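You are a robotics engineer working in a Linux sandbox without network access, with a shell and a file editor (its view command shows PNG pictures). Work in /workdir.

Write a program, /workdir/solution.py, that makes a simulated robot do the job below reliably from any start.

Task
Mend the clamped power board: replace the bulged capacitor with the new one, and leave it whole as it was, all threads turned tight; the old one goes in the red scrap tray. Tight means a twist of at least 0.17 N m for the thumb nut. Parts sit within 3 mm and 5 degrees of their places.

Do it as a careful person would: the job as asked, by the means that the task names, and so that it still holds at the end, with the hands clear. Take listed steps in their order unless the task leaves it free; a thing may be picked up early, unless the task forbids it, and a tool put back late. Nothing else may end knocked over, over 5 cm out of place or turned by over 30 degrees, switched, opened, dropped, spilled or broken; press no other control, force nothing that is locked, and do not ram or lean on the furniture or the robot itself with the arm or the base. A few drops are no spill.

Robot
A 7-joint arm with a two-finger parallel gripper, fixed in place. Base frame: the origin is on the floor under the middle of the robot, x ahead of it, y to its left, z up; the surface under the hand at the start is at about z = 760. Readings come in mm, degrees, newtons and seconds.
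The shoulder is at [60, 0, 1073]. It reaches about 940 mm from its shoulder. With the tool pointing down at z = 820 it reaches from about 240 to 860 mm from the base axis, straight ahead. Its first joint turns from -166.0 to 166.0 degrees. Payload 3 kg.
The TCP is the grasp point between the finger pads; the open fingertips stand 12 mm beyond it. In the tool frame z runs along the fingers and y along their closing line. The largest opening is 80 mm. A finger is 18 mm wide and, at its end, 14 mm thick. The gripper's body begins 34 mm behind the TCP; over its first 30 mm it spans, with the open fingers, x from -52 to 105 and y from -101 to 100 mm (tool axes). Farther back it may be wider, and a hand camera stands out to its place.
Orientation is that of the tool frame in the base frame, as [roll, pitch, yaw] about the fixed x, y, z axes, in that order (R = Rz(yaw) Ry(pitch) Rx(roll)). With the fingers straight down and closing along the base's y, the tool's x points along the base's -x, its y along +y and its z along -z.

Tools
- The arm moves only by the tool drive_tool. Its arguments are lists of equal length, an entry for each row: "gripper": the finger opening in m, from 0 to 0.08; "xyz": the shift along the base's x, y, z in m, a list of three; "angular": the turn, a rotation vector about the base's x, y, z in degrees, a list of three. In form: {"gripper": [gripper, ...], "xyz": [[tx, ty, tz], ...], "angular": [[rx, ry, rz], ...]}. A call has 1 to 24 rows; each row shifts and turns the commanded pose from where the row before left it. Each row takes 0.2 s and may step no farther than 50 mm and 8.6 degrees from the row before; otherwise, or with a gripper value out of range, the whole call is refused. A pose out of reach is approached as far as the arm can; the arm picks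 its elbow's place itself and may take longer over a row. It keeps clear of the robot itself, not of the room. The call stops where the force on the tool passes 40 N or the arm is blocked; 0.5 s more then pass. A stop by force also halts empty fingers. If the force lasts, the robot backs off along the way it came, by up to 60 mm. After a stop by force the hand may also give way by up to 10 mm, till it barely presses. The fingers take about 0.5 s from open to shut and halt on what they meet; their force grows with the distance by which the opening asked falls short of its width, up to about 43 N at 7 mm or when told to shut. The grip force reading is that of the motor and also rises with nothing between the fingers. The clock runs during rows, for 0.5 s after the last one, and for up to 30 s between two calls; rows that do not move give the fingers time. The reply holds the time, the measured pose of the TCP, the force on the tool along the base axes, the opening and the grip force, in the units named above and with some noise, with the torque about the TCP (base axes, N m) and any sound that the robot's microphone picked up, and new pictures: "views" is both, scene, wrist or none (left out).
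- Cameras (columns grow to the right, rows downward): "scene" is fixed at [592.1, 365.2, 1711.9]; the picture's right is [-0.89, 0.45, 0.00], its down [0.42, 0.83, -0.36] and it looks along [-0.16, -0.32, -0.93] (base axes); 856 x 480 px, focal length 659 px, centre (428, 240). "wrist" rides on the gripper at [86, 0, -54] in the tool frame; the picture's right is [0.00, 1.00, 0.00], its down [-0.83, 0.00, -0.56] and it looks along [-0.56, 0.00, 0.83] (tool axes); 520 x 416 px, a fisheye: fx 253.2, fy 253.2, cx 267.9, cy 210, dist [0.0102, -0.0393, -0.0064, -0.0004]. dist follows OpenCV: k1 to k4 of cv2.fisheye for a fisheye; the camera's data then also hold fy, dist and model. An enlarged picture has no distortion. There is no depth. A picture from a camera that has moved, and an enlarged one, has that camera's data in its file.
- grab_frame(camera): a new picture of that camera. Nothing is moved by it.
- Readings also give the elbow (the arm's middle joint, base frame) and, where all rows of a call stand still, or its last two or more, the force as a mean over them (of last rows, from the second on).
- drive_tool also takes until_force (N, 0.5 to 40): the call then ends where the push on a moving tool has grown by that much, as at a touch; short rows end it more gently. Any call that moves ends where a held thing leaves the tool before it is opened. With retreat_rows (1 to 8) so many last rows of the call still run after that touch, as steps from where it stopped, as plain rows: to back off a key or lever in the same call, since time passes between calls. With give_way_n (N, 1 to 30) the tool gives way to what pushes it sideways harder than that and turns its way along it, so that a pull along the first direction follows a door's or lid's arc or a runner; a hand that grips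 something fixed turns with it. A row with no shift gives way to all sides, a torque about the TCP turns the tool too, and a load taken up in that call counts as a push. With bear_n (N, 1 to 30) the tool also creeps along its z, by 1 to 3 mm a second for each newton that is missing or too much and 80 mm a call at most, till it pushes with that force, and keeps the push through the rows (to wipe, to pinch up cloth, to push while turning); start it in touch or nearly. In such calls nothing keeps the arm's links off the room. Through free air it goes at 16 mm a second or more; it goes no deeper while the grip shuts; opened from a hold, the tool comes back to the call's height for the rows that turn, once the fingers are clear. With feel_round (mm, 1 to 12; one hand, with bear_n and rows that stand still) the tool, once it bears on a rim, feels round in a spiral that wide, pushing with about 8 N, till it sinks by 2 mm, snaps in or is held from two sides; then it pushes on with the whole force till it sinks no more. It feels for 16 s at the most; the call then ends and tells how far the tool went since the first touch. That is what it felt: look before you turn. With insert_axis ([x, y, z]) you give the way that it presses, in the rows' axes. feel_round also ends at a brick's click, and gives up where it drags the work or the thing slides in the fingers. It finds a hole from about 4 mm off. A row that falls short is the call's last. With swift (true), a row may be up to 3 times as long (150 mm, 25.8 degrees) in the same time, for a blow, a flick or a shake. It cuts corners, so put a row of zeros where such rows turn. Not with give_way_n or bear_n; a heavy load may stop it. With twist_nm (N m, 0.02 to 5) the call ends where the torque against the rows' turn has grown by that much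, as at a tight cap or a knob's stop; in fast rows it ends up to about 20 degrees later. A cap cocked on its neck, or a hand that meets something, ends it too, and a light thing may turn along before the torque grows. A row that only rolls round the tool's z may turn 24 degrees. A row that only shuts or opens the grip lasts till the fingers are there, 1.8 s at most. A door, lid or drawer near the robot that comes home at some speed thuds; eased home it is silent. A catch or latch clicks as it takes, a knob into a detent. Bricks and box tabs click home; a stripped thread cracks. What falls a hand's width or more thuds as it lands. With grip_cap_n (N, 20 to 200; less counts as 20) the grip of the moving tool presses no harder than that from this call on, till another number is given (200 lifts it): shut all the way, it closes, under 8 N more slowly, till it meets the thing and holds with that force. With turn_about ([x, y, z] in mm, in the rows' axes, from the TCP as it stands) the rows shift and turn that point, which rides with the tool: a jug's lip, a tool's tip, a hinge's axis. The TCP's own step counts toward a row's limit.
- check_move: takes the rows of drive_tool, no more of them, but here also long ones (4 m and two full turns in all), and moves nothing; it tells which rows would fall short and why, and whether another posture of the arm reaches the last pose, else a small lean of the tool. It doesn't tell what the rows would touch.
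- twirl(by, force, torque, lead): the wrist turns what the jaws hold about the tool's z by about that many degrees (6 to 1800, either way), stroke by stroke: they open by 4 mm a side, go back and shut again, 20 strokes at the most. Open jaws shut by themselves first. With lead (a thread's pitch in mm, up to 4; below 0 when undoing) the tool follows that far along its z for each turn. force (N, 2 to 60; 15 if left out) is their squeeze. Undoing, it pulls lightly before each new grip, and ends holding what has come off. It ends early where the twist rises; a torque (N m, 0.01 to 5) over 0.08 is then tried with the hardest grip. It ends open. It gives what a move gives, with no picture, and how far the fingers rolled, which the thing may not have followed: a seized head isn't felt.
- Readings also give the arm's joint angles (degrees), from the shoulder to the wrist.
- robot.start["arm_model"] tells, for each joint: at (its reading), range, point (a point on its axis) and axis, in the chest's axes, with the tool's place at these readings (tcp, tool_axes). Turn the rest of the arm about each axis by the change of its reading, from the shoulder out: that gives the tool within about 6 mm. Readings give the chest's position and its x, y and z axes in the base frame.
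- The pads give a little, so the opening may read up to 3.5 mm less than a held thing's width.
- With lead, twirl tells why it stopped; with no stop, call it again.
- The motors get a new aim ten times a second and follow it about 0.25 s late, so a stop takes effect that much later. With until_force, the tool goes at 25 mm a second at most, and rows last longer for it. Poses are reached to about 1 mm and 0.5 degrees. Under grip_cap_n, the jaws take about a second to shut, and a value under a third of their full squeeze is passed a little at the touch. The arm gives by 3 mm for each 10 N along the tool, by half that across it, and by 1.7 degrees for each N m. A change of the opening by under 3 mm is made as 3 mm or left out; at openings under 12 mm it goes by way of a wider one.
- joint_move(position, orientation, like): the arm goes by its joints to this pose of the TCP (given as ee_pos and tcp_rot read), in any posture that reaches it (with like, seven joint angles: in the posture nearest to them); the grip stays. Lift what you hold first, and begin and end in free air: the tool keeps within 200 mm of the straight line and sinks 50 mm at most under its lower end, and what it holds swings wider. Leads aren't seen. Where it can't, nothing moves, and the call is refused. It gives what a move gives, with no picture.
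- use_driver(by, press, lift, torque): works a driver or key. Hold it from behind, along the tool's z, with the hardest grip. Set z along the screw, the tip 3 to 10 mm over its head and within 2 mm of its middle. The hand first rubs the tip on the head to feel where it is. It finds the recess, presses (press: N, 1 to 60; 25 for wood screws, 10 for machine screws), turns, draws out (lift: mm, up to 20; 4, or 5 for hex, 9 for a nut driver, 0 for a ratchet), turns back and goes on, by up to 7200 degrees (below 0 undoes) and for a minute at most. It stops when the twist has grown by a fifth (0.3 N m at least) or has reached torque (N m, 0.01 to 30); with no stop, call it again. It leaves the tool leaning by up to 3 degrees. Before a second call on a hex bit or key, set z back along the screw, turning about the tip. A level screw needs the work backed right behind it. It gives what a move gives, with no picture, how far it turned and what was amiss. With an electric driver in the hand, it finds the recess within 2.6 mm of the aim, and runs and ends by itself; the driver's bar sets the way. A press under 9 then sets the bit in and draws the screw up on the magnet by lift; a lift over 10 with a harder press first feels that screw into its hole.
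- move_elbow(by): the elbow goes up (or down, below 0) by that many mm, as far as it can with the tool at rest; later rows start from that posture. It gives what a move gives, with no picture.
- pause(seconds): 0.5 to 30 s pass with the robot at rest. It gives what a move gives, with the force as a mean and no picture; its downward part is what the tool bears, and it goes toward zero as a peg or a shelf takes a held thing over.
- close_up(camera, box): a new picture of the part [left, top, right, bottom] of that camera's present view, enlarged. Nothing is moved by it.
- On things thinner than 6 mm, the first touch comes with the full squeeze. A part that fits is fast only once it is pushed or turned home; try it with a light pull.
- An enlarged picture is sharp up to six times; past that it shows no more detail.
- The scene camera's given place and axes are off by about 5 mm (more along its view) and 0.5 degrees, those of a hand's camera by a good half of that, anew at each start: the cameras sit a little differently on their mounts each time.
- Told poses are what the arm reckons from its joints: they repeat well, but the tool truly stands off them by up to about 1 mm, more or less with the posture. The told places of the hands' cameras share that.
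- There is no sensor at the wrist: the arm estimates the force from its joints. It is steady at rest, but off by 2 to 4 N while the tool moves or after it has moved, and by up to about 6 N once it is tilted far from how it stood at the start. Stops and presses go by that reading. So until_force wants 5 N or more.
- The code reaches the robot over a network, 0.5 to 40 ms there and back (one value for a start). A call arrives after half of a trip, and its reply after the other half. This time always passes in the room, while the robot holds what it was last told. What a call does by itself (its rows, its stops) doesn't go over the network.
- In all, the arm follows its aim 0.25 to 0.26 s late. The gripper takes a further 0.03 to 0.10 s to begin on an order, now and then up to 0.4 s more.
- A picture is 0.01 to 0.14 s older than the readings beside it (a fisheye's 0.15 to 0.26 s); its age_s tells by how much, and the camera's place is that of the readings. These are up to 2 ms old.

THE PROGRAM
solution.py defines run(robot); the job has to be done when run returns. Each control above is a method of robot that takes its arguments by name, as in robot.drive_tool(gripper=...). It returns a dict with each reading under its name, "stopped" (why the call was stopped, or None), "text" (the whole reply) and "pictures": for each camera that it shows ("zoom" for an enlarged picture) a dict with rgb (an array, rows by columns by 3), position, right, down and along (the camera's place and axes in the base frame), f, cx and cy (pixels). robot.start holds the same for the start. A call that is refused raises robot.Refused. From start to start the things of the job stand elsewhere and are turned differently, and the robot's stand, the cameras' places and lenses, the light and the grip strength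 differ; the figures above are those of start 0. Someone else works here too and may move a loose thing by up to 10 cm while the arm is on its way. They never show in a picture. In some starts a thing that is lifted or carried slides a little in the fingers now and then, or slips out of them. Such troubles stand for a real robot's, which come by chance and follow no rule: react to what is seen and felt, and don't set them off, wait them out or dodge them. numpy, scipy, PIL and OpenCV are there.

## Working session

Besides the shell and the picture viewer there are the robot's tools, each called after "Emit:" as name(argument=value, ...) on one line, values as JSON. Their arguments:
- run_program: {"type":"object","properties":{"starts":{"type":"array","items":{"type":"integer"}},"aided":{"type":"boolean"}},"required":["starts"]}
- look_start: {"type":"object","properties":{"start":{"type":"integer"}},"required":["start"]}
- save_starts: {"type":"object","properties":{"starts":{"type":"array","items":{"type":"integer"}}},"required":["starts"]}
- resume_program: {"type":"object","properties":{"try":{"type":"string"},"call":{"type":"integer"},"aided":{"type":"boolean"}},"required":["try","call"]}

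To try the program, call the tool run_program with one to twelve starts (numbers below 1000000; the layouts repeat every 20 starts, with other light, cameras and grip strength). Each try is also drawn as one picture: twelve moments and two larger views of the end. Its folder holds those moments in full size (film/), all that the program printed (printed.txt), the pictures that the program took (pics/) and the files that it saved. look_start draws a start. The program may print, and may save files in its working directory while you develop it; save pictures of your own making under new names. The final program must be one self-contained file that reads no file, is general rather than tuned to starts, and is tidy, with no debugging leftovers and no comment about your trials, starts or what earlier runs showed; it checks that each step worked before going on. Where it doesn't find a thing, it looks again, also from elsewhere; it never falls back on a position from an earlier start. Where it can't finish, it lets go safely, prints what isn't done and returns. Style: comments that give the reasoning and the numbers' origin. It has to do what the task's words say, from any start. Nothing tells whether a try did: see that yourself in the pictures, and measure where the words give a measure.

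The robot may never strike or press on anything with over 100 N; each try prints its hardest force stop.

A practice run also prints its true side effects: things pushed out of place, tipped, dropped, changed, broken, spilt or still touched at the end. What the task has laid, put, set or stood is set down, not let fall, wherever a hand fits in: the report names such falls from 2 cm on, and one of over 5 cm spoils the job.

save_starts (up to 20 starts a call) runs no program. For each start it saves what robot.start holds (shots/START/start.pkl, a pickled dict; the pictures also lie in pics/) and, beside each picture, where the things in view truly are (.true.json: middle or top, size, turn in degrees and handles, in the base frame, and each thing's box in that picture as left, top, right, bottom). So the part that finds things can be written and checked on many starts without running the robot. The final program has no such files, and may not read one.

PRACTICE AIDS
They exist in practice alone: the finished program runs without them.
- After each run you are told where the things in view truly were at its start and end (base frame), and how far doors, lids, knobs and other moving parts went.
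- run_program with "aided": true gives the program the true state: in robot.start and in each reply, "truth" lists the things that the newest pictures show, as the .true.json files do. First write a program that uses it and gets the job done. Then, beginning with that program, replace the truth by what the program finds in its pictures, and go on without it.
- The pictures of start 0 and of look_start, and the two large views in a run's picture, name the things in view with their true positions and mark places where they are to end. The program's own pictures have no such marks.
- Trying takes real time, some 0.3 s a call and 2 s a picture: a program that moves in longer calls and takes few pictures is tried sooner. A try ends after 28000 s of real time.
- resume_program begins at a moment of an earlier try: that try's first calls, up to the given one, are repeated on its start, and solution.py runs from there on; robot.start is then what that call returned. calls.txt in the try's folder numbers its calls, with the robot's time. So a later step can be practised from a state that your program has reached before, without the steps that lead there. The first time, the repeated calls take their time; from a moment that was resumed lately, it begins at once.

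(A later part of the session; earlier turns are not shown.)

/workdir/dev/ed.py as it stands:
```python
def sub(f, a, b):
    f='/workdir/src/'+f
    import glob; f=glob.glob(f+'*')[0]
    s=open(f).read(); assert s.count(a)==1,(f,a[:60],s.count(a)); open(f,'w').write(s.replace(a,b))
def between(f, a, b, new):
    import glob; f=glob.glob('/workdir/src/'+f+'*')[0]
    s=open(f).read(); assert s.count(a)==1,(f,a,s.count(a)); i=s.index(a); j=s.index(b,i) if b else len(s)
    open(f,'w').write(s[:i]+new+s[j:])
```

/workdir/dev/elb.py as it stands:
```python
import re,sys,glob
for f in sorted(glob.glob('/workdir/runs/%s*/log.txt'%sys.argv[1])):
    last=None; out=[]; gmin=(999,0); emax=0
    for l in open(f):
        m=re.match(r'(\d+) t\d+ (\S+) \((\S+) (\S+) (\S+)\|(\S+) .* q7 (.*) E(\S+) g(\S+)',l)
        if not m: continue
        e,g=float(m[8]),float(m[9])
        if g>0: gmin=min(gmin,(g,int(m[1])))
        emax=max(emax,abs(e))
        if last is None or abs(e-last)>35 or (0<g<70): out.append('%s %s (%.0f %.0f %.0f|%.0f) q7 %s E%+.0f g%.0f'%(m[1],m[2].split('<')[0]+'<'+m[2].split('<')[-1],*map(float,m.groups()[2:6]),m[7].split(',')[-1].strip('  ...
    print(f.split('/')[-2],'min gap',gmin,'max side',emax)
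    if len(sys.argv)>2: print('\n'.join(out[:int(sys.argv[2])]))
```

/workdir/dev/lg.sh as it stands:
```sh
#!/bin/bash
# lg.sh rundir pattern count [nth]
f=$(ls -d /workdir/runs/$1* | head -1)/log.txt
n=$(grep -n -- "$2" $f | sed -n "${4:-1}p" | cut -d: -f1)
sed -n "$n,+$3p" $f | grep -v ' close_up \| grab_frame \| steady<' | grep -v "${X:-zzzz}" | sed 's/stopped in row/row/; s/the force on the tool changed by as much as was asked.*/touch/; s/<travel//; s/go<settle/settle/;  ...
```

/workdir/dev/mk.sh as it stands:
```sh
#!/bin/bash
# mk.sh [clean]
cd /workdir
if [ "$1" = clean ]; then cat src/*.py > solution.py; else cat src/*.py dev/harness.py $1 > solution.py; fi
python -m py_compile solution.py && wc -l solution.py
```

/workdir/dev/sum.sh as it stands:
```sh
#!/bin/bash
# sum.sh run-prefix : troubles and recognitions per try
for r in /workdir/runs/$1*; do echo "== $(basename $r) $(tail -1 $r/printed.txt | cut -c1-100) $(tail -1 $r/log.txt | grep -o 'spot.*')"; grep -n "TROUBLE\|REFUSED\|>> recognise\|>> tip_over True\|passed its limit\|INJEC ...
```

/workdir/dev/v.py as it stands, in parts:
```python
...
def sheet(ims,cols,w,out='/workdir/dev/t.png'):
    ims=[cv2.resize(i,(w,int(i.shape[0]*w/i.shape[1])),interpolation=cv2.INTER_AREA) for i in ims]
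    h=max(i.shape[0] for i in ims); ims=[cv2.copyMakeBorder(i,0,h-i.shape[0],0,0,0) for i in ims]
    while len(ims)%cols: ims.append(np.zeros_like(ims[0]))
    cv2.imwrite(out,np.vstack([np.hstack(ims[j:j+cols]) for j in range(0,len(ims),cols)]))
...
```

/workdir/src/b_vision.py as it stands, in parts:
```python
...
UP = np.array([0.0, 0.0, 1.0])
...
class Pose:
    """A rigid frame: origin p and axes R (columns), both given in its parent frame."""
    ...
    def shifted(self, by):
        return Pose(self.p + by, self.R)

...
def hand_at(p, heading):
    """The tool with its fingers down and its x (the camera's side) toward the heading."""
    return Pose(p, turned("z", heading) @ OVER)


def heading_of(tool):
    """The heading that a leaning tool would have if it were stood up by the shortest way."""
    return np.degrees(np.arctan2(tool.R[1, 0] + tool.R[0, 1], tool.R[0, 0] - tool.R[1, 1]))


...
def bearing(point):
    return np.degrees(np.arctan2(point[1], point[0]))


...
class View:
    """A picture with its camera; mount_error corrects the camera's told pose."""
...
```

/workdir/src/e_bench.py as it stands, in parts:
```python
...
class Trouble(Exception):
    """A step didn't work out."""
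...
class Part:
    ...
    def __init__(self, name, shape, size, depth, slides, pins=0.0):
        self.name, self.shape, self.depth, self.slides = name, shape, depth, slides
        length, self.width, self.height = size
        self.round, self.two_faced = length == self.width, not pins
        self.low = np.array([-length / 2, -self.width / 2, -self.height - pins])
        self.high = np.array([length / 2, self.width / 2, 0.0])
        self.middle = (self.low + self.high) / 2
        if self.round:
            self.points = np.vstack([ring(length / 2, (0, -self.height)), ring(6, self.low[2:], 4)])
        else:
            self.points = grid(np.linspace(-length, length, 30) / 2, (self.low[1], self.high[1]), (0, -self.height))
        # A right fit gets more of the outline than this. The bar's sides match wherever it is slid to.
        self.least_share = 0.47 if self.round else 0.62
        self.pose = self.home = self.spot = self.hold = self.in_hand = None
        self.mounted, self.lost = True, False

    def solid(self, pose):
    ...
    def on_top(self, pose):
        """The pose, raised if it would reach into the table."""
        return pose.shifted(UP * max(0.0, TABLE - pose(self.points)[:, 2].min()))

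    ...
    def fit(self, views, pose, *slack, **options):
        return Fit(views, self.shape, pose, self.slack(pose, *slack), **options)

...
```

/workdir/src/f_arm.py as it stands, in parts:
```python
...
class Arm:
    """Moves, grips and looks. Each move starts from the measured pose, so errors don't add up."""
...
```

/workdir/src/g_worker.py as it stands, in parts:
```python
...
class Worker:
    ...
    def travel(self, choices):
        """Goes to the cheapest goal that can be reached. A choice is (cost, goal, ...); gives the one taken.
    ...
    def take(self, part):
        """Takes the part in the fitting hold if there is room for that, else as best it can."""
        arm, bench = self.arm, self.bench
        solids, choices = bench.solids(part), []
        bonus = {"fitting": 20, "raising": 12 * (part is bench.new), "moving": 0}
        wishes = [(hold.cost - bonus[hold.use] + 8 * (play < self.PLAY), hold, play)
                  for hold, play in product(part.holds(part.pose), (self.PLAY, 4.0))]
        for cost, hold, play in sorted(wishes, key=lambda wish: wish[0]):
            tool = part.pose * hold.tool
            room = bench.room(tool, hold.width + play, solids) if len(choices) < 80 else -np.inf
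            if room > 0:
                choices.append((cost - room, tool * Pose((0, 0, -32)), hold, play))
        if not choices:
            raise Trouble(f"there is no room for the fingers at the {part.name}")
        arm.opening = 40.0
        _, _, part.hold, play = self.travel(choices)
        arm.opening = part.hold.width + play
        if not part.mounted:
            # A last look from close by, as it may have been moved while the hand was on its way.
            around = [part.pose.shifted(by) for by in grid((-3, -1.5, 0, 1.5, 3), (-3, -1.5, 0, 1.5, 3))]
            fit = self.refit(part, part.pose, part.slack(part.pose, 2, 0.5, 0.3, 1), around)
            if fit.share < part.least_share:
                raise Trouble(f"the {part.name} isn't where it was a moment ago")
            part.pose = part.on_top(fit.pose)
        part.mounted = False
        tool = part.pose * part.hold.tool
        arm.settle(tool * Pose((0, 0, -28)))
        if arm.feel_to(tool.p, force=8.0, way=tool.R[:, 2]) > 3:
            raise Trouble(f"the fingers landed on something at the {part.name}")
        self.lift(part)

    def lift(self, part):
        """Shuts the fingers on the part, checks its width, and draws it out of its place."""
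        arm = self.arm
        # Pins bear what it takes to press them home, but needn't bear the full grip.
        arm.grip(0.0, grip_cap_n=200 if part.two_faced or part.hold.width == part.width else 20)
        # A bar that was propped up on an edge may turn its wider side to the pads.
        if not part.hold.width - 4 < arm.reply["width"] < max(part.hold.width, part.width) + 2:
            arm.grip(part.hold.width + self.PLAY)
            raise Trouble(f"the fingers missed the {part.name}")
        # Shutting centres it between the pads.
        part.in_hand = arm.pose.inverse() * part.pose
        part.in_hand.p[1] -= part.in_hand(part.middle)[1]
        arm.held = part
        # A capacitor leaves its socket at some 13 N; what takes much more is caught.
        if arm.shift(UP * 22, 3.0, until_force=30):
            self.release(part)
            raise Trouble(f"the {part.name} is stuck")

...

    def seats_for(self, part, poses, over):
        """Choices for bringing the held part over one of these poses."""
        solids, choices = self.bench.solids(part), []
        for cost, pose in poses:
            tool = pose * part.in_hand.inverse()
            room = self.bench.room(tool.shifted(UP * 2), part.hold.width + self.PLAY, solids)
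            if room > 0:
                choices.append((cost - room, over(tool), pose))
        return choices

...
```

```bash
cd /workdir && python dev/elb.py 047; N=9 W=150 dev/sum.sh 047_start20; X="CHECK" W=175 dev/lg.sh 047_start20 "recognise bulged" 42
```

```text
047_start16 min gap (167.0, 294) max side 117.0
047_start181 min gap (187.0, 249) max side 157.0
047_start19 min gap (180.0, 221) max side 88.0
047_start20 min gap (193.0, 185) max side 160.0
047_start217 min gap (217.0, 201) max side 164.0
047_start97 min gap (194.0, 229) max side 164.0
== 047_start20 Stopped: the bulged capacitor isn't where it was a moment ago. Not done: put the bulged capacitor in spot (-160.0 -95.0 8.0|0.0 r0.0 p0.0) cpu 329.396661516
207:INJECT drop bulged capacitor (-130.8 11.9 159.7|-52.4 r0.1 p-0.3) w 0.0
208:!!! TROUBLE the bulged capacitor slipped out of the fingers
230:    >> recognise bulged capacitor at (-131.0 12.3 70.9|-52.2 r0.0 p0.0) -> None cpu 37.9
244:    >> recognise bulged capacitor at (-144.2 -14.5 40.9|45.1 r0.0 p0.0) -> None cpu 25.0
255:    >> recognise bulged capacitor at (-130.1 -20.1 70.9|45.1 r0.0 p0.0) -> (-145.2 16.0 10.0|tilt 94 z->85.0 x->-96.8) cpu 22.4
263:!!! TROUBLE the bulged capacitor isn't where it was a moment ago
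277:!!! TROUBLE the bulged capacitor isn't where it was a moment ago
291:!!! TROUBLE the bulged capacitor isn't where it was a moment ago
305:!!! TROUBLE the bulged capacitor isn't where it was a moment ago
    >> recognise bulged capacitor at (-131.0 12.3 70.9|-52.2 r0.0 p0.0) -> None cpu 37.9
197 t662 go<places_to_search<find (-0.8 -14.3 279.4|-89.7 r0.3 p0.2) F [1.4, 0.0, 0.4] w 20.1 0.1 q7 -35.1 E+3 g346  
198 t664 settle<places_to_search<find (-0.8 -14.6 280.8|-90.0 r0.3 p0.1) F [0.8, 0.0, 0.4] w 20.1 0.1 q7 -34.8 E+3 g346  
201 t667 go<view_from<face<recognise<find (-143.8 -14.0 112.1|-90.2 r-0.1 p-0.0) F [1.2, -0.4, 1.5] w 60.2 0.1 q7 -17.7 E-3 g272  
205 t684 go<view_from<recognise<find (-151.7 -28.8 112.3|20.0 r-0.3 p0.0) F [1.0, 0.3, -0.1] w 60.2 0.1 q7 -127.8 E+0 g285  
209 t691 go<view_from<recognise<find (-151.6 -29.3 112.3|-170.3 r0.4 p0.2) F [0.2, -1.6, -0.1] w 60.2 0.1 q7 63.0 E+0 g286  
      FIT  cap_shape [203, 207, 211] (-148.6 -7.4 0.6|tilt 173 z->124.6 x->-134.5) d [0.07 0.58 1.26] hand [  -6.36  -21.75 -111.52] 0.47 {'foot': 0.6, 'rim': 0.42, 'side': 0.
    >> recognise bulged capacitor at (-144.2 -14.5 40.9|45.1 r0.0 p0.0) -> None cpu 25.0
213 t706 go<view_from<face<recognise<find (-129.7 -19.8 112.6|-89.9 r-0.3 p-0.2) F [0.4, 1.7, 0.3] w 60.2 0.1 q7 -20.2 E-3 g276  
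217 t723 go<view_from<recognise<find (-146.7 -5.1 111.4|19.8 r-0.1 p0.1) F [1.4, -0.9, -0.4] w 60.2 0.1 q7 -125.8 E-5 g263  
221 t732 go<view_from<recognise<find (-146.7 -5.0 112.2|-170.3 r0.1 p-0.1) F [0.7, -0.6, 2.1] w 60.2 0.0 q7 63.6 E-3 g263  
      FIT  cap_shape [215, 219, 223] (-145.2 16.0 10.0|tilt 94 z->85.0 x->-96.8) d [ 0.06 -0.05  3.59] hand [  -5.19  -20.73 -102.14] 0.70 {'foot': 0.86, 'rim': 0.6, 'side': 0
    >> recognise bulged capacitor at (-130.1 -20.1 70.9|45.1 r0.0 p0.0) -> (-145.2 16.0 10.0|tilt 94 z->85.0 x->-96.8) cpu 22.4
    >> find bulged capacitor (-145.2 16.0 12.4|tilt 94 z->85.0 x->-95.0) mid [-146.99   -4.35   13.64] cpu 87.2
225 t759 go<take<scrap (-156.7 -1.3 114.9|175.3 r3.6 p15.2) F [1.5, -0.9, 0.5] w 40.1 0.0 q7 107.0 E-3 g247  
226 t763 feel<take<scrap (-156.9 -1.1 48.8|175.3 r3.6 p15.2) F [1.0, -0.8, 0.2] w 40.1 0.0 q7 117.4 E-8 g230  
      FIT  cap_shape [228] (-142.0 15.7 12.5|tilt 94 z->85.1 x->-95.0) d [ 0.59 -1.01  0.16] hand [ -3.66 -20.3  -37.34] 0.36 {'foot': 0.46, 'rim': 0.33, 'side': 0.31}
      FIT  cap_shape [228] (-142.0 15.7 12.5|tilt 94 z->85.1 x->-95.0) d [ 0.59 -1.01  0.16] hand [ -3.66 -20.3  -37.34] 0.36 {'foot': 0.46, 'rim': 0.33, 'side': 0.31}
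!!! TROUBLE the bulged capacitor isn't where it was a moment ago
229 t768 shift<stand_clear (-157.2 -1.8 330.3|175.4 r3.5 p15.1) F [0.1, 0.0, -0.9] w 50.0 0.0 q7 88.7 E+20 g370  
230 t772 unwind<stand_clear (1.0 -29.8 329.9|-90.1 r0.1 p-0.0) F [0.2, -1.1, -0.6] w 50.0 0.1 q7 -35.3 E-1 g391  
232 t774 go<view_from<face<is_still_at<find (-148.2 -5.1 112.1|-90.2 r0.2 p-0.0) F [1.5, -1.1, 0.7] w 60.2 0.0 q7 -16.0 E-3 g264  
      FIT  cap_shape [234] (-144.7 15.5 10.8|tilt 94 z->84.7 x->-95.0) d [ 0.54  0.38 -1.52] hand [ -20.29    3.29 -101.45] 0.76 {'foot': 1.0, 'rim': 0.45, 'side': 1.0}
    >> find bulged capacitor (-144.7 15.5 12.4|tilt 94 z->84.7 x->-95.3) mid [-146.56   -4.88   13.74] cpu 0.5
236 t797 go<take<scrap (-156.5 -1.6 116.6|-4.7 r-4.1 p-14.9) F [1.0, -2.3, -0.3] w 40.1 0.0 q7 -73.9 E-4 g246  
237 t801 feel<take<scrap (-155.7 -1.8 51.5|-4.6 r-4.2 p-14.9) F [0.8, -1.2, 0.4] w 40.1 0.2 q7 -63.4 E-13 g229  
```

```bash
cd /workdir && N=6 W=150 dev/sum.sh 047_start97; W=215 dev/lg.sh 047_start97 "the bar slipped" 50 | grep -v "<stand_clear" | head -40
```

```text
== 047_start97 While letting go: the hand can't get there. spot (-180.0 -105.0 8.0|0.0 r0.0 p0.0) cpu 498.879901096
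173:INJECT drop bar (62.9 5.6 113.9|-10.0 r0.1 p-0.2) w 0.0
174:!!! TROUBLE the bar slipped out of the fingers
189:    >> recognise bar at (57.8 6.5 38.0|-9.9 r0.0 p0.0) -> None cpu 44.0
204:    >> recognise bar at (32.0 8.1 38.0|144.1 r0.0 p0.0) -> None cpu 38.3
208:    >> recognise bar at (2.0 18.0 38.0|0.1 r0.0 p0.0) -> None cpu 17.2
219:    >> recognise bar at (116.1 -29.8 8.0|150.1 r0.0 p0.0) -> None cpu 37.8
!!! TROUBLE the bar slipped out of the fingers
      TRUTH hold-down bar(19 9 62|-41 t25)
152 t530 go<view_from<face<recognise<find (58.3 7.2 111.9|-99.7 r-0.0 p0.1) F [-0.2, -0.9, 1.0] w 60.0 0.1 q7 -6.8 E-18 g252  
156 t547 go<view_from<recognise<find (81.9 -4.5 119.3|10.5 r-0.2 p-0.3) F [-1.2, 1.5, 0.6] w 60.0 0.1 q7 -110.9 E-54 g267  
157 t548 keep_elbow_up<view_from<recognise<find (81.9 -4.5 119.2|10.2 r-0.1 p-0.2) F [0.4, 1.4, 1.0] w 60.0 0.0 q7 -118.1 E-22 g264  
161 t556 go<view_from<recognise<find (82.3 -4.3 119.5|-179.9 r-0.1 p-0.0) F [-0.9, 1.2, 0.2] w 60.0 0.0 q7 57.1 E+40 g256  
      FIT  bar_shape [154, 159, 163] (-5.8 -49.3 65.4|tilt 89 z->-101.8 x->-11.7) d [-0.73  0.25  3.69] hand [ 88.05  44.75 -54.14] 0.35 {'end': 0.46, 'hole': 0.54, 'side': 0.24}
    >> recognise bar at (57.8 6.5 38.0|-9.9 r0.0 p0.0) -> None cpu 44.0
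165 t590 go<places_to_search<find (-0.8 -17.2 280.3|-90.0 r0.3 p0.3) F [0.2, 1.0, 0.7] w 20.0 0.0 q7 -16.7 E+3 g357  
166 t591 settle<places_to_search<find (0.3 -15.2 280.3|-89.8 r-0.2 p-0.1) F [-0.5, 0.1, 0.3] w 20.0 0.1 q7 -17.2 E+3 g355  
167 t593 settle<places_to_search<find (-0.3 -16.1 280.3|-89.8 r-0.2 p-0.1) F [-0.5, 0.5, 0.9] w 20.0 0.0 q7 -17.1 E+4 g356  
170 t625 go<view_from<face<recognise<find (32.1 7.7 112.4|-126.0 r0.2 p0.4) F [-0.2, 1.5, 0.3] w 60.0 0.0 q7 12.3 E+23 g248  
174 t645 go<view_from<recognise<find (27.9 -8.5 125.3|-15.8 r0.1 p-0.1) F [-2.0, -0.1, 0.4] w 60.0 0.0 q7 -90.8 E-8 g271  
178 t652 go<view_from<recognise<find (27.6 -8.8 124.8|-176.1 r-0.3 p0.0) F [-1.1, 0.7, 0.8] w 60.0 0.0 q7 59.2 E+34 g266  
      FIT  bar_shape [172, 176, 180] (20.0 9.5 58.1|tilt 89 z->49.2 x->138.9) d [ 0.5   2.84 -4.05] hand [  6.24 -18.47 -66.87] 0.56 {'end': 0.71, 'side': 0.49}
    >> recognise bar at (32.0 8.1 38.0|144.1 r0.0 p0.0) -> None cpu 38.3
182 t677 go<view_from<face<recognise<find (2.6 17.1 111.7|-89.4 r0.0 p-0.0) F [0.1, 0.3, 0.2] w 60.0 0.1 q7 -18.2 E+8 g242  
    >> recognise bar at (2.0 18.0 38.0|0.1 r0.0 p0.0) -> None cpu 17.2
186 t696 go<view_from<face<recognise<find (116.1 -29.4 111.8|-120.0 r0.2 p0.3) F [-0.7, 0.2, 0.3] w 60.0 0.0 q7 -3.1 E+25 g277  
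190 t716 go<view_from<recognise<find (89.4 -32.5 112.1|-9.6 r0.1 p-0.4) F [0.1, 0.5, 1.0] w 60.0 0.0 q7 -102.1 E-12 g288  
194 t723 go<view_from<recognise<find (89.9 -32.2 111.7|-170.1 r-0.2 p0.3) F [-0.9, 0.5, 0.7] w 60.0 0.0 q7 46.4 E+34 g280  
      FIT  bar_shape [188, 192, 196] (89.6 -30.8 46.5|tilt 90 z->65.8 x->156.0) d [-1.67 -2.15  0.59] hand [  0.07  -1.02 -64.82] 0.43 {'end': 0.74, 'side': 0.29}
    >> recognise bar at (116.1 -29.8 8.0|150.1 r0.0 p0.0) -> None cpu 37.8
198 t748 go<view_from<face<recognise<find (58.2 1.9 113.2|-89.9 r0.1 p-0.4) F [-0.1, 0.3, 0.3] w 60.0 0.0 q7 -22.8 E+8 g253  
202 t768 go<view_from<recognise<find (24.6 -45.0 111.3|20.3 r0.2 p0.4) F [-1.8, 0.4, 0.1] w 60.0 0.0 q7 -125.4 E-20 g303  
```

```bash
cd /workdir && grep -n ">> \|TROUBLE" runs/047_start97/log.txt | sed -n '/the bar slipped/,$p' | cut -c1-170 | head -22; grep -n "TRUTH hold" runs/047_start97/log.txt | tail -5; grep -n CHECK runs/047_start97/log.txt | tail -3 | cut -c1-220; grep "TRUTH bulged" runs/047_start20/log.txt | tail -3; python - <<'E'
exec(open('dev/v.py').read())
import glob
ims=[cv2.imread('runs/047_start20/f%04d.jpg'%n) for n in (228,234)]
ims+=[cv2.imread(f) for f in sorted(glob.glob('runs/047_start20/f024*.jpg'))[:1]]
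ims+=[cv2.imread('runs/047_start97/f%04d.jpg'%n) for n in (172,176,180)]
sheet(ims,3,520)
E
```

```text
174:!!! TROUBLE the bar slipped out of the fingers
189:    >> recognise bar at (57.8 6.5 38.0|-9.9 r0.0 p0.0) -> None cpu 44.0
204:    >> recognise bar at (32.0 8.1 38.0|144.1 r0.0 p0.0) -> None cpu 38.3
208:    >> recognise bar at (2.0 18.0 38.0|0.1 r0.0 p0.0) -> None cpu 17.2
219:    >> recognise bar at (116.1 -29.8 8.0|150.1 r0.0 p0.0) -> None cpu 37.8
230:    >> recognise bar at (58.0 2.1 38.0|0.1 r0.0 p0.0) -> None cpu 39.0
234:    >> recognise bar at (-40.0 -8.1 38.0|168.1 r0.0 p0.0) -> None cpu 14.8
245:    >> recognise bar at (-114.1 31.8 8.0|0.1 r0.0 p0.0) -> None cpu 30.2
259:    >> recognise bar at (-66.2 109.9 8.0|135.1 r0.0 p0.0) -> None cpu 41.8
270:    >> recognise bar at (-11.9 -36.0 38.0|165.1 r0.0 p0.0) -> None cpu 31.0
271:!!! TROUBLE the hand can't get there
292:!!! TROUBLE the hand can't get there
313:!!! TROUBLE the hand can't get there
329:    >> recognise bar at (2.0 10.0 38.0|141.1 r0.0 p0.0) -> (17.4 9.3 65.4|139.4 r-0.5 p14.5) cpu 33.0
330:    >> find bar (17.4 9.3 65.4|-40.6 r0.5 p-14.5) mid [18.22  8.69 61.53] cpu 449.1
347:    >> take bar moving w13.0 tool [37.55  0.    4.85] [ 0. 15.  0.] cpu 8.3
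348:!!! TROUBLE the hand can't get there
353:!!! TROUBLE the hand can't get there
356:!!! TROUBLE the hand can't get there
359:!!! TROUBLE the hand can't get there
362:!!! TROUBLE the hand can't get there
365:!!! TROUBLE the hand can't get there
372:      TRUTH hold-down bar(0 6 72|-90 t10)
374:      TRUTH hold-down bar(0 6 71|-91 t9)
377:      TRUTH hold-down bar(0 5 72|-91 t8)
380:      TRUTH hold-down bar(0 5 70|-90 t3)
382:      TRUTH hold-down bar(0 5 70|-90 t2)
310:289 CHECK reaches<way_to<travel<view_from<face<recognise would fall short: row 6, 7, 8, 9, 10, 11 (row 6: the arm is stretched; short by 33.0 mm and 11.0 degrees; no clear posture reaches the last pose from here)
311:290 CHECK reaches<way_to<travel<view_from<face<recognise would fall short: row 5, 6, 7, 8, 9 (row 5: the arm is stretched; short by 18.0 mm and 5.0 degrees; no clear posture reaches the last pose from here)
312:291 CHECK reaches<way_to<travel<view_from<face<recognise would fall short: row 5, 6, 7, 8, 9 (row 5: the arm is stretched; short by 72.0 mm and 0.0 degrees; no clear posture reaches the last pose from here)
      TRUTH bulged capacit(-146 -1 12|-5 t89)
      TRUTH bulged capacit(-146 -1 12|-6 t89)
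      TRUTH bulged capacit(-146 -1 12|-6 t90)
```

View /workdir/dev/t.png

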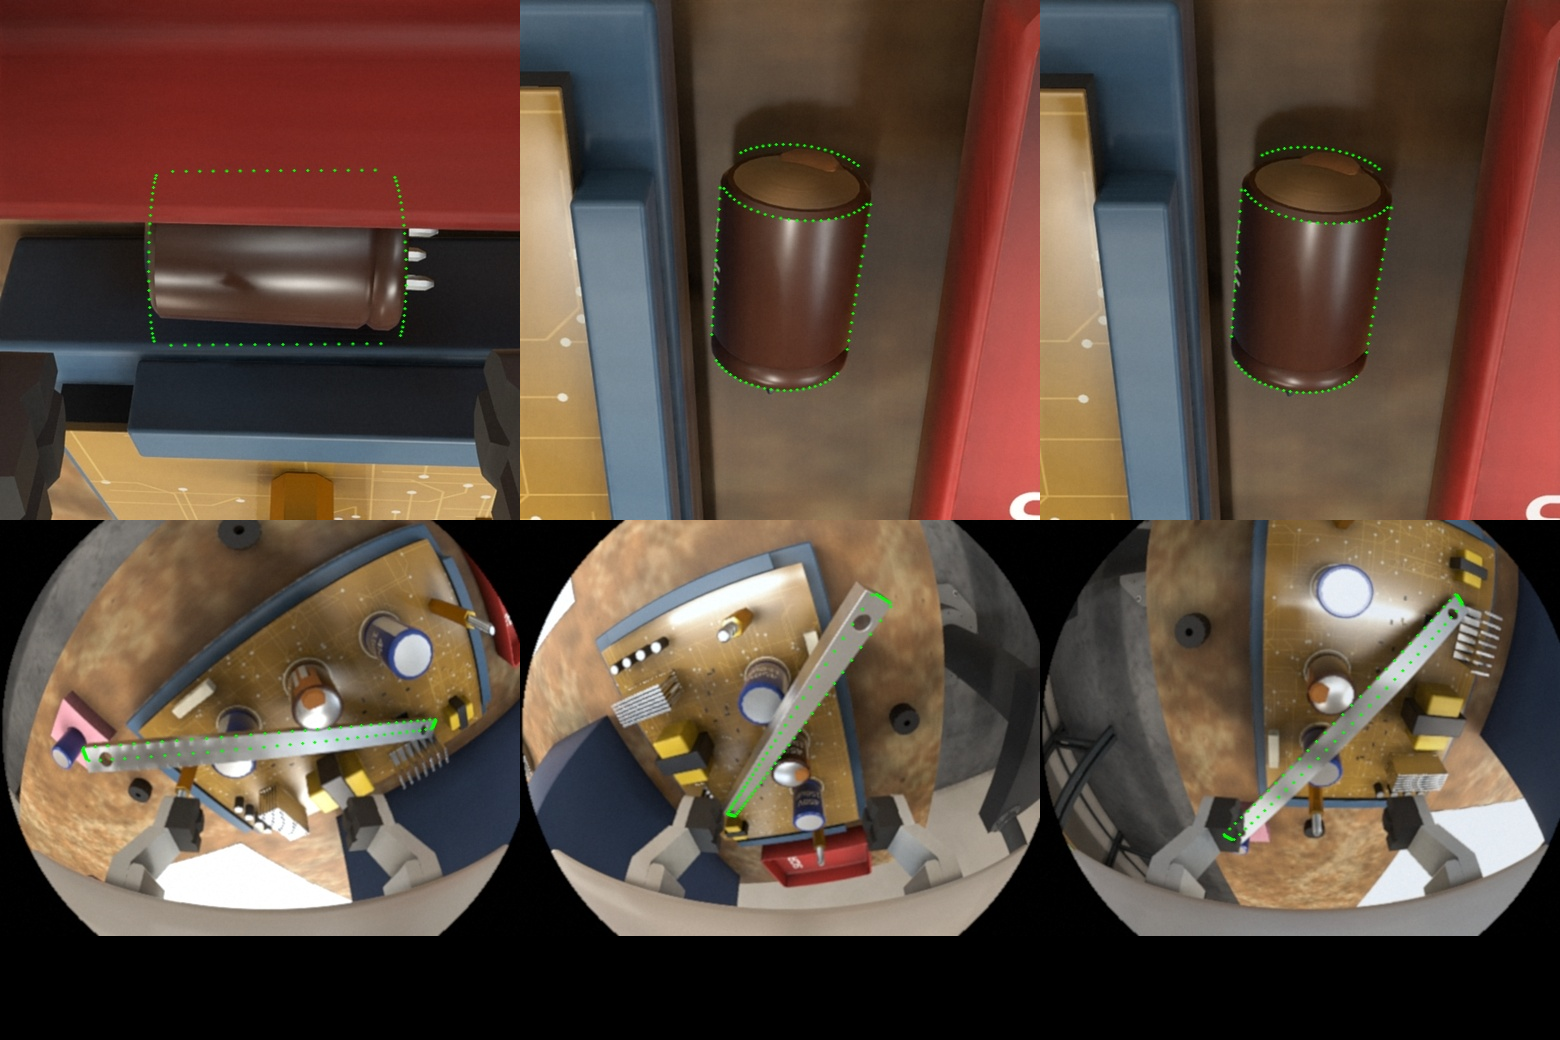

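```bash
cd /workdir && python - <<'E'
exec(open('dev/ed.py').read())
sub('g_','''            if fit.share < part.least_share:
                raise Trouble(f"the {part.name} isn't where it was a moment ago")
            part.pose = part.on_top(fit.pose)
        part.mounted = False
''','''            if fit.share > part.least_share:
                part.pose = part.on_top(fit.pose)
            elif not part.missed:
                # If it is found again and still doesn't show from here, something hides it.
                part.missed = True
                raise Trouble(f"the {part.name} isn't where it was a moment ago")
        part.mounted = part.missed = False
''')
sub('e_','''        self.mounted, self.lost = True, False
''','''        self.mounted, self.lost, self.missed = True, False, False
''')
sub('g_','''    def seats_for(self, part, poses, over):
        """Choices for bringing the held part over one of these poses."""
''','''    def seats_for(self, part, poses, over, short=2.0):
        """Choices for bringing the held part over one of these poses, with room for the hand
        till the part is no more than short mm over it."""
''')
sub('g_','tool.shifted(UP * 2), part.hold.width','tool.shifted(UP * short), part.hold.width')
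sub('g_','''        arm = self.arm
        pose = self.travel(self.seats_for(part, poses, lambda tool: tool.shifted(UP * 20)))[2]
''','''        arm, poses = self.arm, list(poses)
        # In a leaning hold the fingertips may reach a little lower than the part.
        for short in (2.0, 10.0):
            choices = self.seats_for(part, poses, lambda tool: tool.shifted(UP * 20), short)
            if choices:
                break
        pose = self.travel(choices)[2]
''')
E
X="CHECK" W=175 dev/lg.sh 047_start20 "fingers landed" 1; n=$(grep -n "fingers landed" runs/047_start20/log.txt | cut -d: -f1); sed -n "$((n-12)),${n}p" runs/047_start20/log.txt | grep -v "close_up\|steady" | cut -c1-200
```

```text
!!! TROUBLE the fingers landed on something at the bulged capacitor
290 t962 shift<stand_clear (-150.5 -7.3 329.3|-3.8 r-4.6 p-30.1) F [0.3, -1.5, -0.8] w 50.0 0.0 q7 -80.6 E+25 g360  
      FIT  cap_shape [283] (-144.8 11.4 12.3|tilt 94 z->84.9 x->-95.2) d [ 0.5   0.26 -0.07] hand [ -6.28  16.23 -42.67] 0.50 {'foot': 0.04, 'rim': 0.79, 'side': 0.62}
      FIT  cap_shape [283] (-144.8 11.4 12.3|tilt 94 z->84.9 x->-95.2) d [ 0.5   0.26 -0.07] hand [ -6.28  16.23 -42.67] 0.50 {'foot': 0.04, 'rim': 0.79, 'side': 0.62}
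284 t950 go<settle<take<scrap (-160.8 -4.8 50.0|-4.1 r-4.6 p-29.7) F [-0.4, -0.7, -1.2] w 50.0 0.0 q7 -43.1 E-16 g209  
285 t951 go<settle<take<scrap (-160.1 -5.9 49.9|-3.6 r-4.6 p-29.7) F [1.8, -1.9, 0.8] w 50.0 0.1 q7 -43.2 E-14 g211  
286 t953 go<settle<take<scrap (-160.6 -5.0 49.9|-3.7 r-4.3 p-30.1) F [2.8, -1.8, 1.0] w 50.0 0.1 q7 -42.4 E-15 g210  
287 t956 shift<feel_to<take<scrap (-150.2 -5.3 32.0|-4.2 r-4.2 p-30.1) F [0.8, -0.3, 3.9] w 50.0 0.5 q7 -39.8 E-15 g207  stopped in row 14: the force on the tool changed by as much as was asked; the c
      TRUTH bulged capacit(-146 -1 13|-5 t88)
288 t958 shift<feel_to<take<scrap (-150.2 -6.0 32.1|-4.2 r-4.1 p-30.2) F [2.2, -0.5, 4.0] w 50.0 0.2 q7 -39.6 E-16 g208  stopped in row 4: the force on the tool changed by as much as was asked; the co
      TRUTH bulged capacit(-146 -1 12|-5 t89)
289 t959 shift<feel_to<take<scrap (-150.2 -6.6 31.5|-4.1 r-3.9 p-30.3) F [0.7, -1.8, 3.6] w 50.0 0.0 q7 -39.3 E-15 g209  stopped in row 3: the force on the tool changed by as much as was asked; the co
      TRUTH bulged capacit(-146 -1 12|-6 t89)
!!! TROUBLE the fingers landed on something at the bulged capacitor
```

```bash
cd /workdir && python - <<'E'
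import json,glob
for f in glob.glob('shots/19/pics/*scene*.true.json')+glob.glob('shots/19/*.true.json'):
    d=json.load(open(f)); T=d if isinstance(d,list) else d.get('things',d)
    for t in T:
        if 'capac' in t['name']: print({k:t[k] for k in t if k!='box'})
    break
E
grep -h "width\|w 4[0-9]\.[0-9] 1\|w 3[89]\.[0-9] [12]" runs/*/log.txt | grep "grip<lift" | cut -c1-120 | head
```

```text
{'name': 'new capacitor', 'centre': [496.0, -473.0, 785.0], 'size': [25.0, 25.0, 41.0], 'yaw': -91.0, 'tilt': 0, 'foot_top_z': [765.0, 806.0]}
{'name': 'bulged capacitor', 'centre': [460.0, -270.0, 806.0], 'size': [25.0, 25.0, 41.0], 'yaw': -90.0, 'tilt': 0, 'foot_top_z': [785.0, 826.0]}
249 t686 grip<lift<take<fetch<plug_in (78.1 30.6 46.9|-90.1 r1.3 p-0.3) F [0.2, -0.4, 1.9] w 40.6 19.7 q7 -74.7  
```

```bash
cd /workdir && python - <<'E'
exec(open('dev/ed.py').read())
sub('g_','''        wishes = [(hold.cost - bonus[hold.use] + 8 * (play < self.PLAY), hold, play)
''','''        # Taken end to end, a capacitor gets more play, in case its pins are at the other end.
        wishes = [(hold.cost - bonus[hold.use] + 8 * (play < self.PLAY), hold, play + 6 * (hold.width > part.width))
''')
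E
dev/mk.sh dev/x_drop.py; python - <<'E'
import pickle,glob,numpy as np
for s in (17,97,217):
    d=pickle.load(open('/workdir/shots/%d/start.pkl'%s,'rb')); print(s,d['ee_pos'],d['tcp_rot'],d['joint angles'],d['elbow'])
E
ls shots/17 shots/17/pics; cat runs/043_start17/printed.txt runs/044_start17/printed.txt | cut -c1-160 | head -30
```

```text
1744 solution.py
17 [-158.4, 372.9, 1114.3] [-179.9, -0.2, 180.0] [56.4, -39.9, 53.1, 133.2, 32.2, 75.9, 93.3] [-86.1, -101.1, 1347.2]
97 [-218.7, 515.3, 1120.8] [180.0, 0.1, -179.9] [125.7, 4.9, -7.5, 105.1, 0.6, 70.1, 117.9] [5.9, 94.2, 1381.1]
217 [-137.9, 465.3, 1121.1] [180.0, 0.0, -179.9] [78.4, -11.0, 32.5, 121.5, 6.3, 68.0, 108.0] [18.1, 17.1, 1396.0]
shots/17:
pics
start.pkl

shots/17/pics:
000_scene.json
000_scene.png
000_scene.true.json
000_wrist.json
000_wrist.png
000_wrist.true.json
in place it found no way there; nothing moved 0.0 [-158.  373. 1114.] [ 56. -40.  53. 133.  32.  76.  93.] E+178 g545 None []
out 1.6 [-190.  425. 1114.] [ 31. -52.  68. 121.  48.  86.  84.] E+220 g513 None []
elbow 2.4 [-189.  424. 1114.] [ 31. -52.  68. 121.  48.  86.  84.] E+221 g513 None ['out of reach, approached as far as the arm can: row 1']
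in place it found no way there; nothing moved 2.4 [-189.  424. 1114.] [ 31. -52.  68. 121.  48.  86.  84.] E+221 g513 None ['out of reach, approached as far as 
goal it found no way there; nothing moved 2.4 [-189.  424. 1114.] [ 31. -52.  68. 121.  48.  86.  84.] E+221 g513 None ['out of reach, approached as far as the 
goal a pose was out of reach 5.7 [  19.  478. 1102.] [-10. -88.  60. 121.  71. 114.  -2.] E+256 g430 None ["out of reach, approached as far as the arm can: row 
in place it found no way there; nothing moved 5.7 [  19.  478. 1102.] [-10. -88.  60. 121.  71. 114.  -2.] E+256 g430 None ["out of reach, approached as far as 
15 60 1250 row 2, 3, 4, 5 (row 2: the arm would meet the robot's body; short by 371.0 mm and 0.0 degrees; another posture of the arm reaches th
15 60 1350 row 2, 3, 4, 5 (row 2: the arm would meet the robot's body; short by 415.0 mm and 0.0 degrees; another posture of the arm reaches th
15 60 1450 row 2, 3, 4, 5 (row 2: the arm would meet the robot's body; short by 467.0 mm and 0.0 degrees; another posture of the arm reaches th
15 130 1250 row 2, 3, 4, 5 (row 2: the arm would meet the robot's body; short by 308.0 mm and 0.0 degrees; another posture of the arm reaches th
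15 130 1350 row 2, 3, 4, 5 (row 2: the arm would meet the robot's body; short by 347.0 mm and 0.0 degrees; another posture of the arm reaches th
15 130 1450 row 2, 3, 4, 5 (row 2: the arm would meet the robot's body; short by 416.0 mm and 0.0 degrees; another posture of the arm reaches th
15 200 1250 row 2, 3, 4, 5 (row 2: the arm would meet the robot's body; short by 235.0 mm and 0.0 degrees; another posture of the arm reaches th
15 200 1350 row 2, 3, 4, 5 (row 2: the arm would meet the robot's body; short by 295.0 mm and 0.0 degrees; another posture of the arm reaches th
15 200 1450 row 2, 3, 4, 5 (row 2: the arm would meet the robot's body; short by 361.0 mm and 0.0 degrees; another posture of the arm reaches th
30 60 1250 row 2, 3, 4, 5 (row 2: the arm would meet the robot's body; short by 308.0 mm and 0.0 degrees; another posture of the arm reaches th
30 60 1350 row 2, 3, 4, 5 (row 2: the arm would meet the robot's body; short by 343.0 mm and 0.0 degrees; another posture of the arm reaches th
30 60 1450 row 2, 3, 4, 5 (row 2: the arm would meet the robot's body; short by 390.0 mm and 0.0 degrees; another posture of the arm reaches th
30 130 1250 row 2, 3, 4, 5 (row 2: the arm would meet the robot's body; short by 241.0 mm and 0.0 degrees; another posture of the arm reaches th
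30 130 1350 row 2, 3, 4, 5 (row 2: the arm would meet the robot's body; short by 278.0 mm and 0.0 degrees; another posture of the arm reaches th
30 130 1450 row 2, 3, 4, 5 (row 2: the arm would meet the robot's body; short by 327.0 mm and 0.0 degrees; another posture of the arm reaches th
30 200 1250 row 2, 3, 4, 5 (row 2: the arm would meet the robot's body; short by 172.0 mm and 0.0 degrees; another posture of the arm reaches th
30 200 1350 row 2, 3, 4, 5 (row 2: the arm would meet the robot's body; short by 213.0 mm and 0.0 degrees; another posture of the arm reaches th
30 200 1450 row 2, 3, 4, 5 (row 2: the arm would meet the robot's body; short by 262.0 mm and 0.0 degrees; another posture of the arm reaches th
45 60 1250 row 1, 2, 3, 4, 5 (row 1: the arm would meet the robot's body; short by 220.0 mm and 30.0 degrees; another posture of the arm reache
45 60 1350 row 1, 2, 3, 4, 5 (row 1: the arm would meet the robot's body; short by 220.0 mm and 30.0 degrees; another posture of the arm reache
45 60 1450 row 1, 2, 3, 4, 5 (row 1: the arm would meet the robot's body; short by 220.0 mm and 30.0 degrees; another posture of the arm reache
45 130 1250 row 1, 2, 3, 4, 5 (row 1: the arm would meet the robot's body; short by 220.0 mm and 30.0 degrees; another posture of the arm reache
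45 130 1350 row 1, 2, 3, 4, 5 (row 1: the arm would meet the robot's body; short by 220.0 mm and 30.0 degrees; another posture of the arm reache
```

```bash
cd /workdir && python - <<'E'
exec(open('dev/v.py').read())
ims=[cv2.imread('shots/17/pics/000_scene.png'),cv2.imread('runs/043_start17/film/'+sorted(os.listdir('runs/043_start17/film'))[-1])]
sheet(ims,2,800)
E
cat runs/045_start17/printed.txt | cut -c1-130 | head -20; cat runs/043_start17/printed.txt | cut -c1-300 | tail -3
```

```text
380 900 row 1, 3, 4, 5, 6 (row 1: body; short by 30.0 mm and 0.0 degrees
380 1000 row 1, 3, 4, 5, 6 (row 1: body; short by 25.0 mm and 0.0 degrees
380 1114 row 1, 3, 4, 5, 6 (row 1: body; short by 12.0 mm and 0.0 degrees
380 1250 row 1, 2, 3, 4, 5, 6 (row 1: body; short by 33.0 mm and 0.0 degrees
380 1400 row 1, 2, 3, 4, 5, 6 (row 1: body; short by 180.0 mm and 0.0 degrees
430 900 row 3, 4, 5, 6 (row 3: body; short by 50.0 mm and 7.0 degrees
430 1000 row 3, 4, 5, 6 (row 3: body; short by 62.0 mm and 8.0 degrees
430 1114 row 3, 4, 5, 6 (row 3: body; short by 62.0 mm and 8.0 degrees
430 1250 row 1, 3, 4, 5, 6 (row 1: body; short by 21.0 mm and 0.0 degrees
430 1400 row 1, 2, 3, 4, 5, 6 (row 1: body; short by 171.0 mm and 0.0 degrees
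520 900 row 4, 5, 6 (row 4: body; short by 45.0 mm and 5.0 degrees
520 1000 row 4, 5, 6 (row 4: body; short by 55.0 mm and 6.0 degrees
520 1114 row 4, 5, 6 (row 4: body; short by 82.0 mm and 9.0 degrees
520 1250 row 3, 4, 5, 6 (row 3: body; short by 81.0 mm and 9.0 degrees
520 1400 row 1, 2, 3, 4, 5, 6 (row 1: body; short by 137.0 mm and 0.0 degrees
620 900 row 3, 4, 5, 6 (row 3: body; short by 96.0 mm and 9.0 degrees
620 1000 row 2, 3, 4, 5, 6 (row 2: body; short by 11.0 mm and 1.0 degrees
620 1114 row 2, 3, 4, 5, 6 (row 2: body; short by 56.0 mm and 5.0 degrees
620 1250 row 1, 2, 3, 4, 5, 6 (row 1: body; short by 23.0 mm and 0.0 degrees
620 1400 row 1, 2, 3, 4, 5, 6 (row 1: body; short by 122.0 mm and 0.0 degrees; no clear posture rea
goal it found no way there; nothing moved 2.4 [-189.  424. 1114.] [ 31. -52.  68. 121.  48.  86.  84.] E+221 g513 None ['out of reach, approached as far as the arm can: row 1']
goal a pose was out of reach 5.7 [  19.  478. 1102.] [-10. -88.  60. 121.  71. 114.  -2.] E+256 g430 None ["out of reach, approached as far as the arm can: row 8 (row 8: the arm would meet the robot's body; short by 26.0 mm and "]
in place it found no way there; nothing moved 5.7 [  19.  478. 1102.] [-10. -88.  60. 121.  71. 114.  -2.] E+256 g430 None ["out of reach, approached as far as the arm can: row 8 (row 8: the arm would meet the robot's body; short by 26.0 mm and "]
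```

View /workdir/dev/t.png

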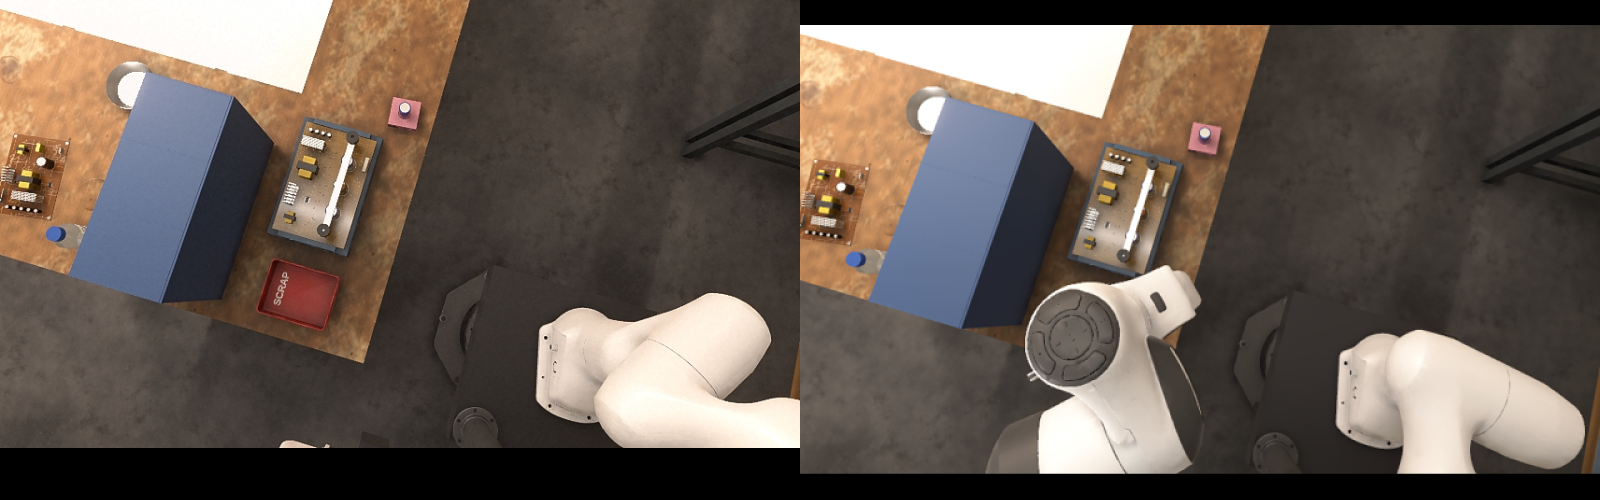

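```bash
cd /workdir && python - <<'E'
exec(open('dev/v.py').read())
d=pickle.load(open('/workdir/shots/17/start.pkl','rb')); m=d['arm_model']; c=np.array(d['chest position'])
print(np.array(m['point'])+c); print(np.array(m['axis']))
v=View(d['pictures']['scene']); print(v.camera.p)
for px in [(510,458),(530,479)]:
  ray=v.camera.R@np.r_[(np.array(px)-v.centre)/v.focal,1]
  for z in (700,740,800): print(px,z,v.camera.p+ray*(z-v.camera.p[2])/ray[2])
import glob
for s in sorted(glob.glob('shots/*/start.pkl'),key=lambda f:int(f.split('/')[1])):
    d=pickle.load(open(s,'rb')); p=np.array(d['ee_pos']); b=bearing(p-(60,0,0))
    if b>100: print(s.split('/')[1],p.round(),round(b),np.round(d['joint angles']),np.round(d['pictures']['scene']['position']))
print(len(glob.glob('shots/*/start.pkl')))
E
```

```text
[[  60.     0.  1073. ]
 [  60.     0.  1073. ]
 [ -52.1 -168.9 1315.4]
 [ -86.  -100.8 1347.2]
 [-152.6  285.4 1321.3]
 [-152.6  285.4 1321.3]
 [-158.2  373.1 1214.2]]
[[ 0.    0.    1.  ]
 [-0.83  0.55  0.  ]
 [-0.35 -0.53  0.77]
 [-0.84 -0.18 -0.51]
 [-0.06  0.97 -0.24]
 [-1.   -0.06  0.  ]
 [-0.   -0.   -1.  ]]
[  60.9  402.  1743.3]
(510, 458) 700 [-175.83  169.96  700.  ]
(510, 458) 740 [-166.76  178.86  740.  ]
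(510, 458) 800 [-153.14  192.2   800.  ]
(530, 479) 700 [-203.06  122.95  700.  ]
(530, 479) 740 [-192.94  133.65  740.  ]
(530, 479) 800 [-177.76  149.7   800.  ]
17 [-158.  373. 1114.] 120 [ 56. -40.  53. 133.  32.  76.  93.] [  61.  402. 1743.]
97 [-219.  515. 1121.] 118 [126.   5.  -8. 105.   1.  70. 118.] [ 174.  526. 1765.]
121 [ -33.  476. 1098.] 101 [ 53. -17.  45. 128.  13.  65.  90.] [ 291.  606. 1728.]
181 [ -44.  484. 1109.] 102 [ 41. -20.  56. 124.  18.  68.  88.] [ 317.  280. 1759.]
217 [-138.  465. 1121.] 113 [ 78. -11.  32. 122.   6.  68. 108.] [ 344.  319. 1690.]
60
```

```bash
cd /workdir && cat > dev/x_exp.py <<'E'

def run(robot):
    import re, time
    a = Arm(robot); rng = np.random.default_rng(1)
    start = a.pose; goal = hand_at((220, 530, 1090), -90)
    def rows(P):
        pairs = list(zip(P, P[1:]))
        return {"gripper": [0.08] * len(pairs), "xyz": [((b.p - a_.p) / 1000).tolist() for a_, b in pairs], "angular": [Rotation.from_matrix(b.R @ a_.R.T).as_rotvec(degrees=True).tolist() for a_, b in pairs]}
    def valid(P):
        try: t = robot.check_move(**rows([start] + P))['text']
        except robot.Refused as e: return -1
        if 'every row' in t: return len(P)
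        return int(re.search(r'row (\d+)', t)[1]) - 1
    nodes = [[]]; t0 = time.time(); found = 0
    for it in range(1500):
        target = np.array([rng.uniform(-550, 500), rng.uniform(-350, 600), rng.uniform(950, 1650)])
        ends = np.array([(n[-1] if n else start).p for n in nodes])
        k = np.argmin(np.linalg.norm(ends - target, axis=1) + 25 * np.array([len(n) for n in nodes])) if rng.random() < .8 else rng.integers(len(nodes))
        n = nodes[k]; last = n[-1] if n else start
        if len(n) > 12: continue
        d = target - last.p; d *= min(1, 250 / np.linalg.norm(d))
        R = Rotation.from_rotvec(rng.normal(size=3) * (15, 15, 30), degrees=True).as_matrix() @ last.R
        new = Pose(last.p + d, R)
        v = valid(n + [new, goal])
        if v > len(n): nodes.append(n + [new])
        if v == len(n) + 2:
            print('FOUND', it, [(P.p.round().tolist(), (P.R[:, 2] * 10).round().tolist(), round(heading_of(P))) for P in n + [new]]); found += 1
            if found == 3: break
        if time.time() - t0 > 900: break
    ends = np.array([n[-1].p for n in nodes[1:]]); print(it, len(nodes), ends.min(0).round(), ends.max(0).round(), time.time() - t0)
E
dev/mk.sh dev/x_exp.py
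```

```text
1742 solution.py
```

Emit:
run_program(starts=[17], aided=true)

```text
start 17: the program ran to its end; ended at 2 s after 44 calls; force stops 0; side effects: none; picture: runs/048_start17/film.png
truly, at the start (base frame, mm): hold-down bar middle [220.0, 560.0, 830.0], turned 0.0 degrees; new capacitor middle [414.0, 483.0, 785.0], turned 5.0 degrees; thumb nut middle [126.0, 560.0, 841.0], turned 0.0 degrees; thumb nut middle [314.0, 560.0, 841.0], turned 0.0 degrees; bulged capacitor middle [220.0, 560.0, 806.0], turned 0.0 degrees; scrap top [-5.0, 580.0, 764.0], turned 0.0 degrees; red scrap tray middle [-5.0, 580.0, 775.0], turned 0.0 degrees
truly, at the end (base frame, mm): hold-down bar middle [220.0, 560.0, 830.0], turned 0.0 degrees; new capacitor middle [414.0, 483.0, 785.0], turned 5.0 degrees; thumb nut middle [126.0, 560.0, 841.0], turned 0.0 degrees; thumb nut middle [314.0, 560.0, 841.0], turned 0.0 degrees; bulged capacitor middle [220.0, 560.0, 806.0], turned 0.0 degrees; scrap top [-5.0, 580.0, 764.0], turned 0.0 degrees; red scrap tray middle [-5.0, 580.0, 775.0], turned 0.0 degrees
FOUND 16 [([-356.0, 248.0, 1203.0], [3.0, -0.0, -10.0], 159), ([-269.0, 16.0, 1176.0], [3.0, -5.0, -8.0], 166), ([-49.0, -103.0, 1194.0], [7.0, -3.0, -7.0], 180)]
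FOUND 26 [([-356.0, 248.0, 1203.0], [3.0, -0.0, -10.0], 159), ([-269.0, 16.0, 1176.0], [3.0, -5.0, -8.0], 166), ([-49.0, -103.0, 1194.0], [7.0, -3.0, -7.0], 180), ([161.0, -102.0, 1329.0], [2.0, -8.0, -6.0], 137)]
FOUND 43 [([-356.0, 248.0, 1203.0], [3.0, -0.0, -10.0], 159), ([-269.0, 16.0, 1176.0], [3.0, -5.0, -8.0], 166), ([-49.0, -103.0, 1194.0], [7.0, -3.0, -7.0], 180), ([161.0, -102.0, 1329.0], [2.0, -8.0, -6.0], 137), ([249.0, -325.0, 1263.0], [-6.0, -8.0, 1.0], 82), ([329.0, -297.0, 1220.0], [-4.0, -9.0, -2.0], 102)]
43 19 [-477. -325. 1051.] [ 450.  559. 1425.] 19.77369499206543
```

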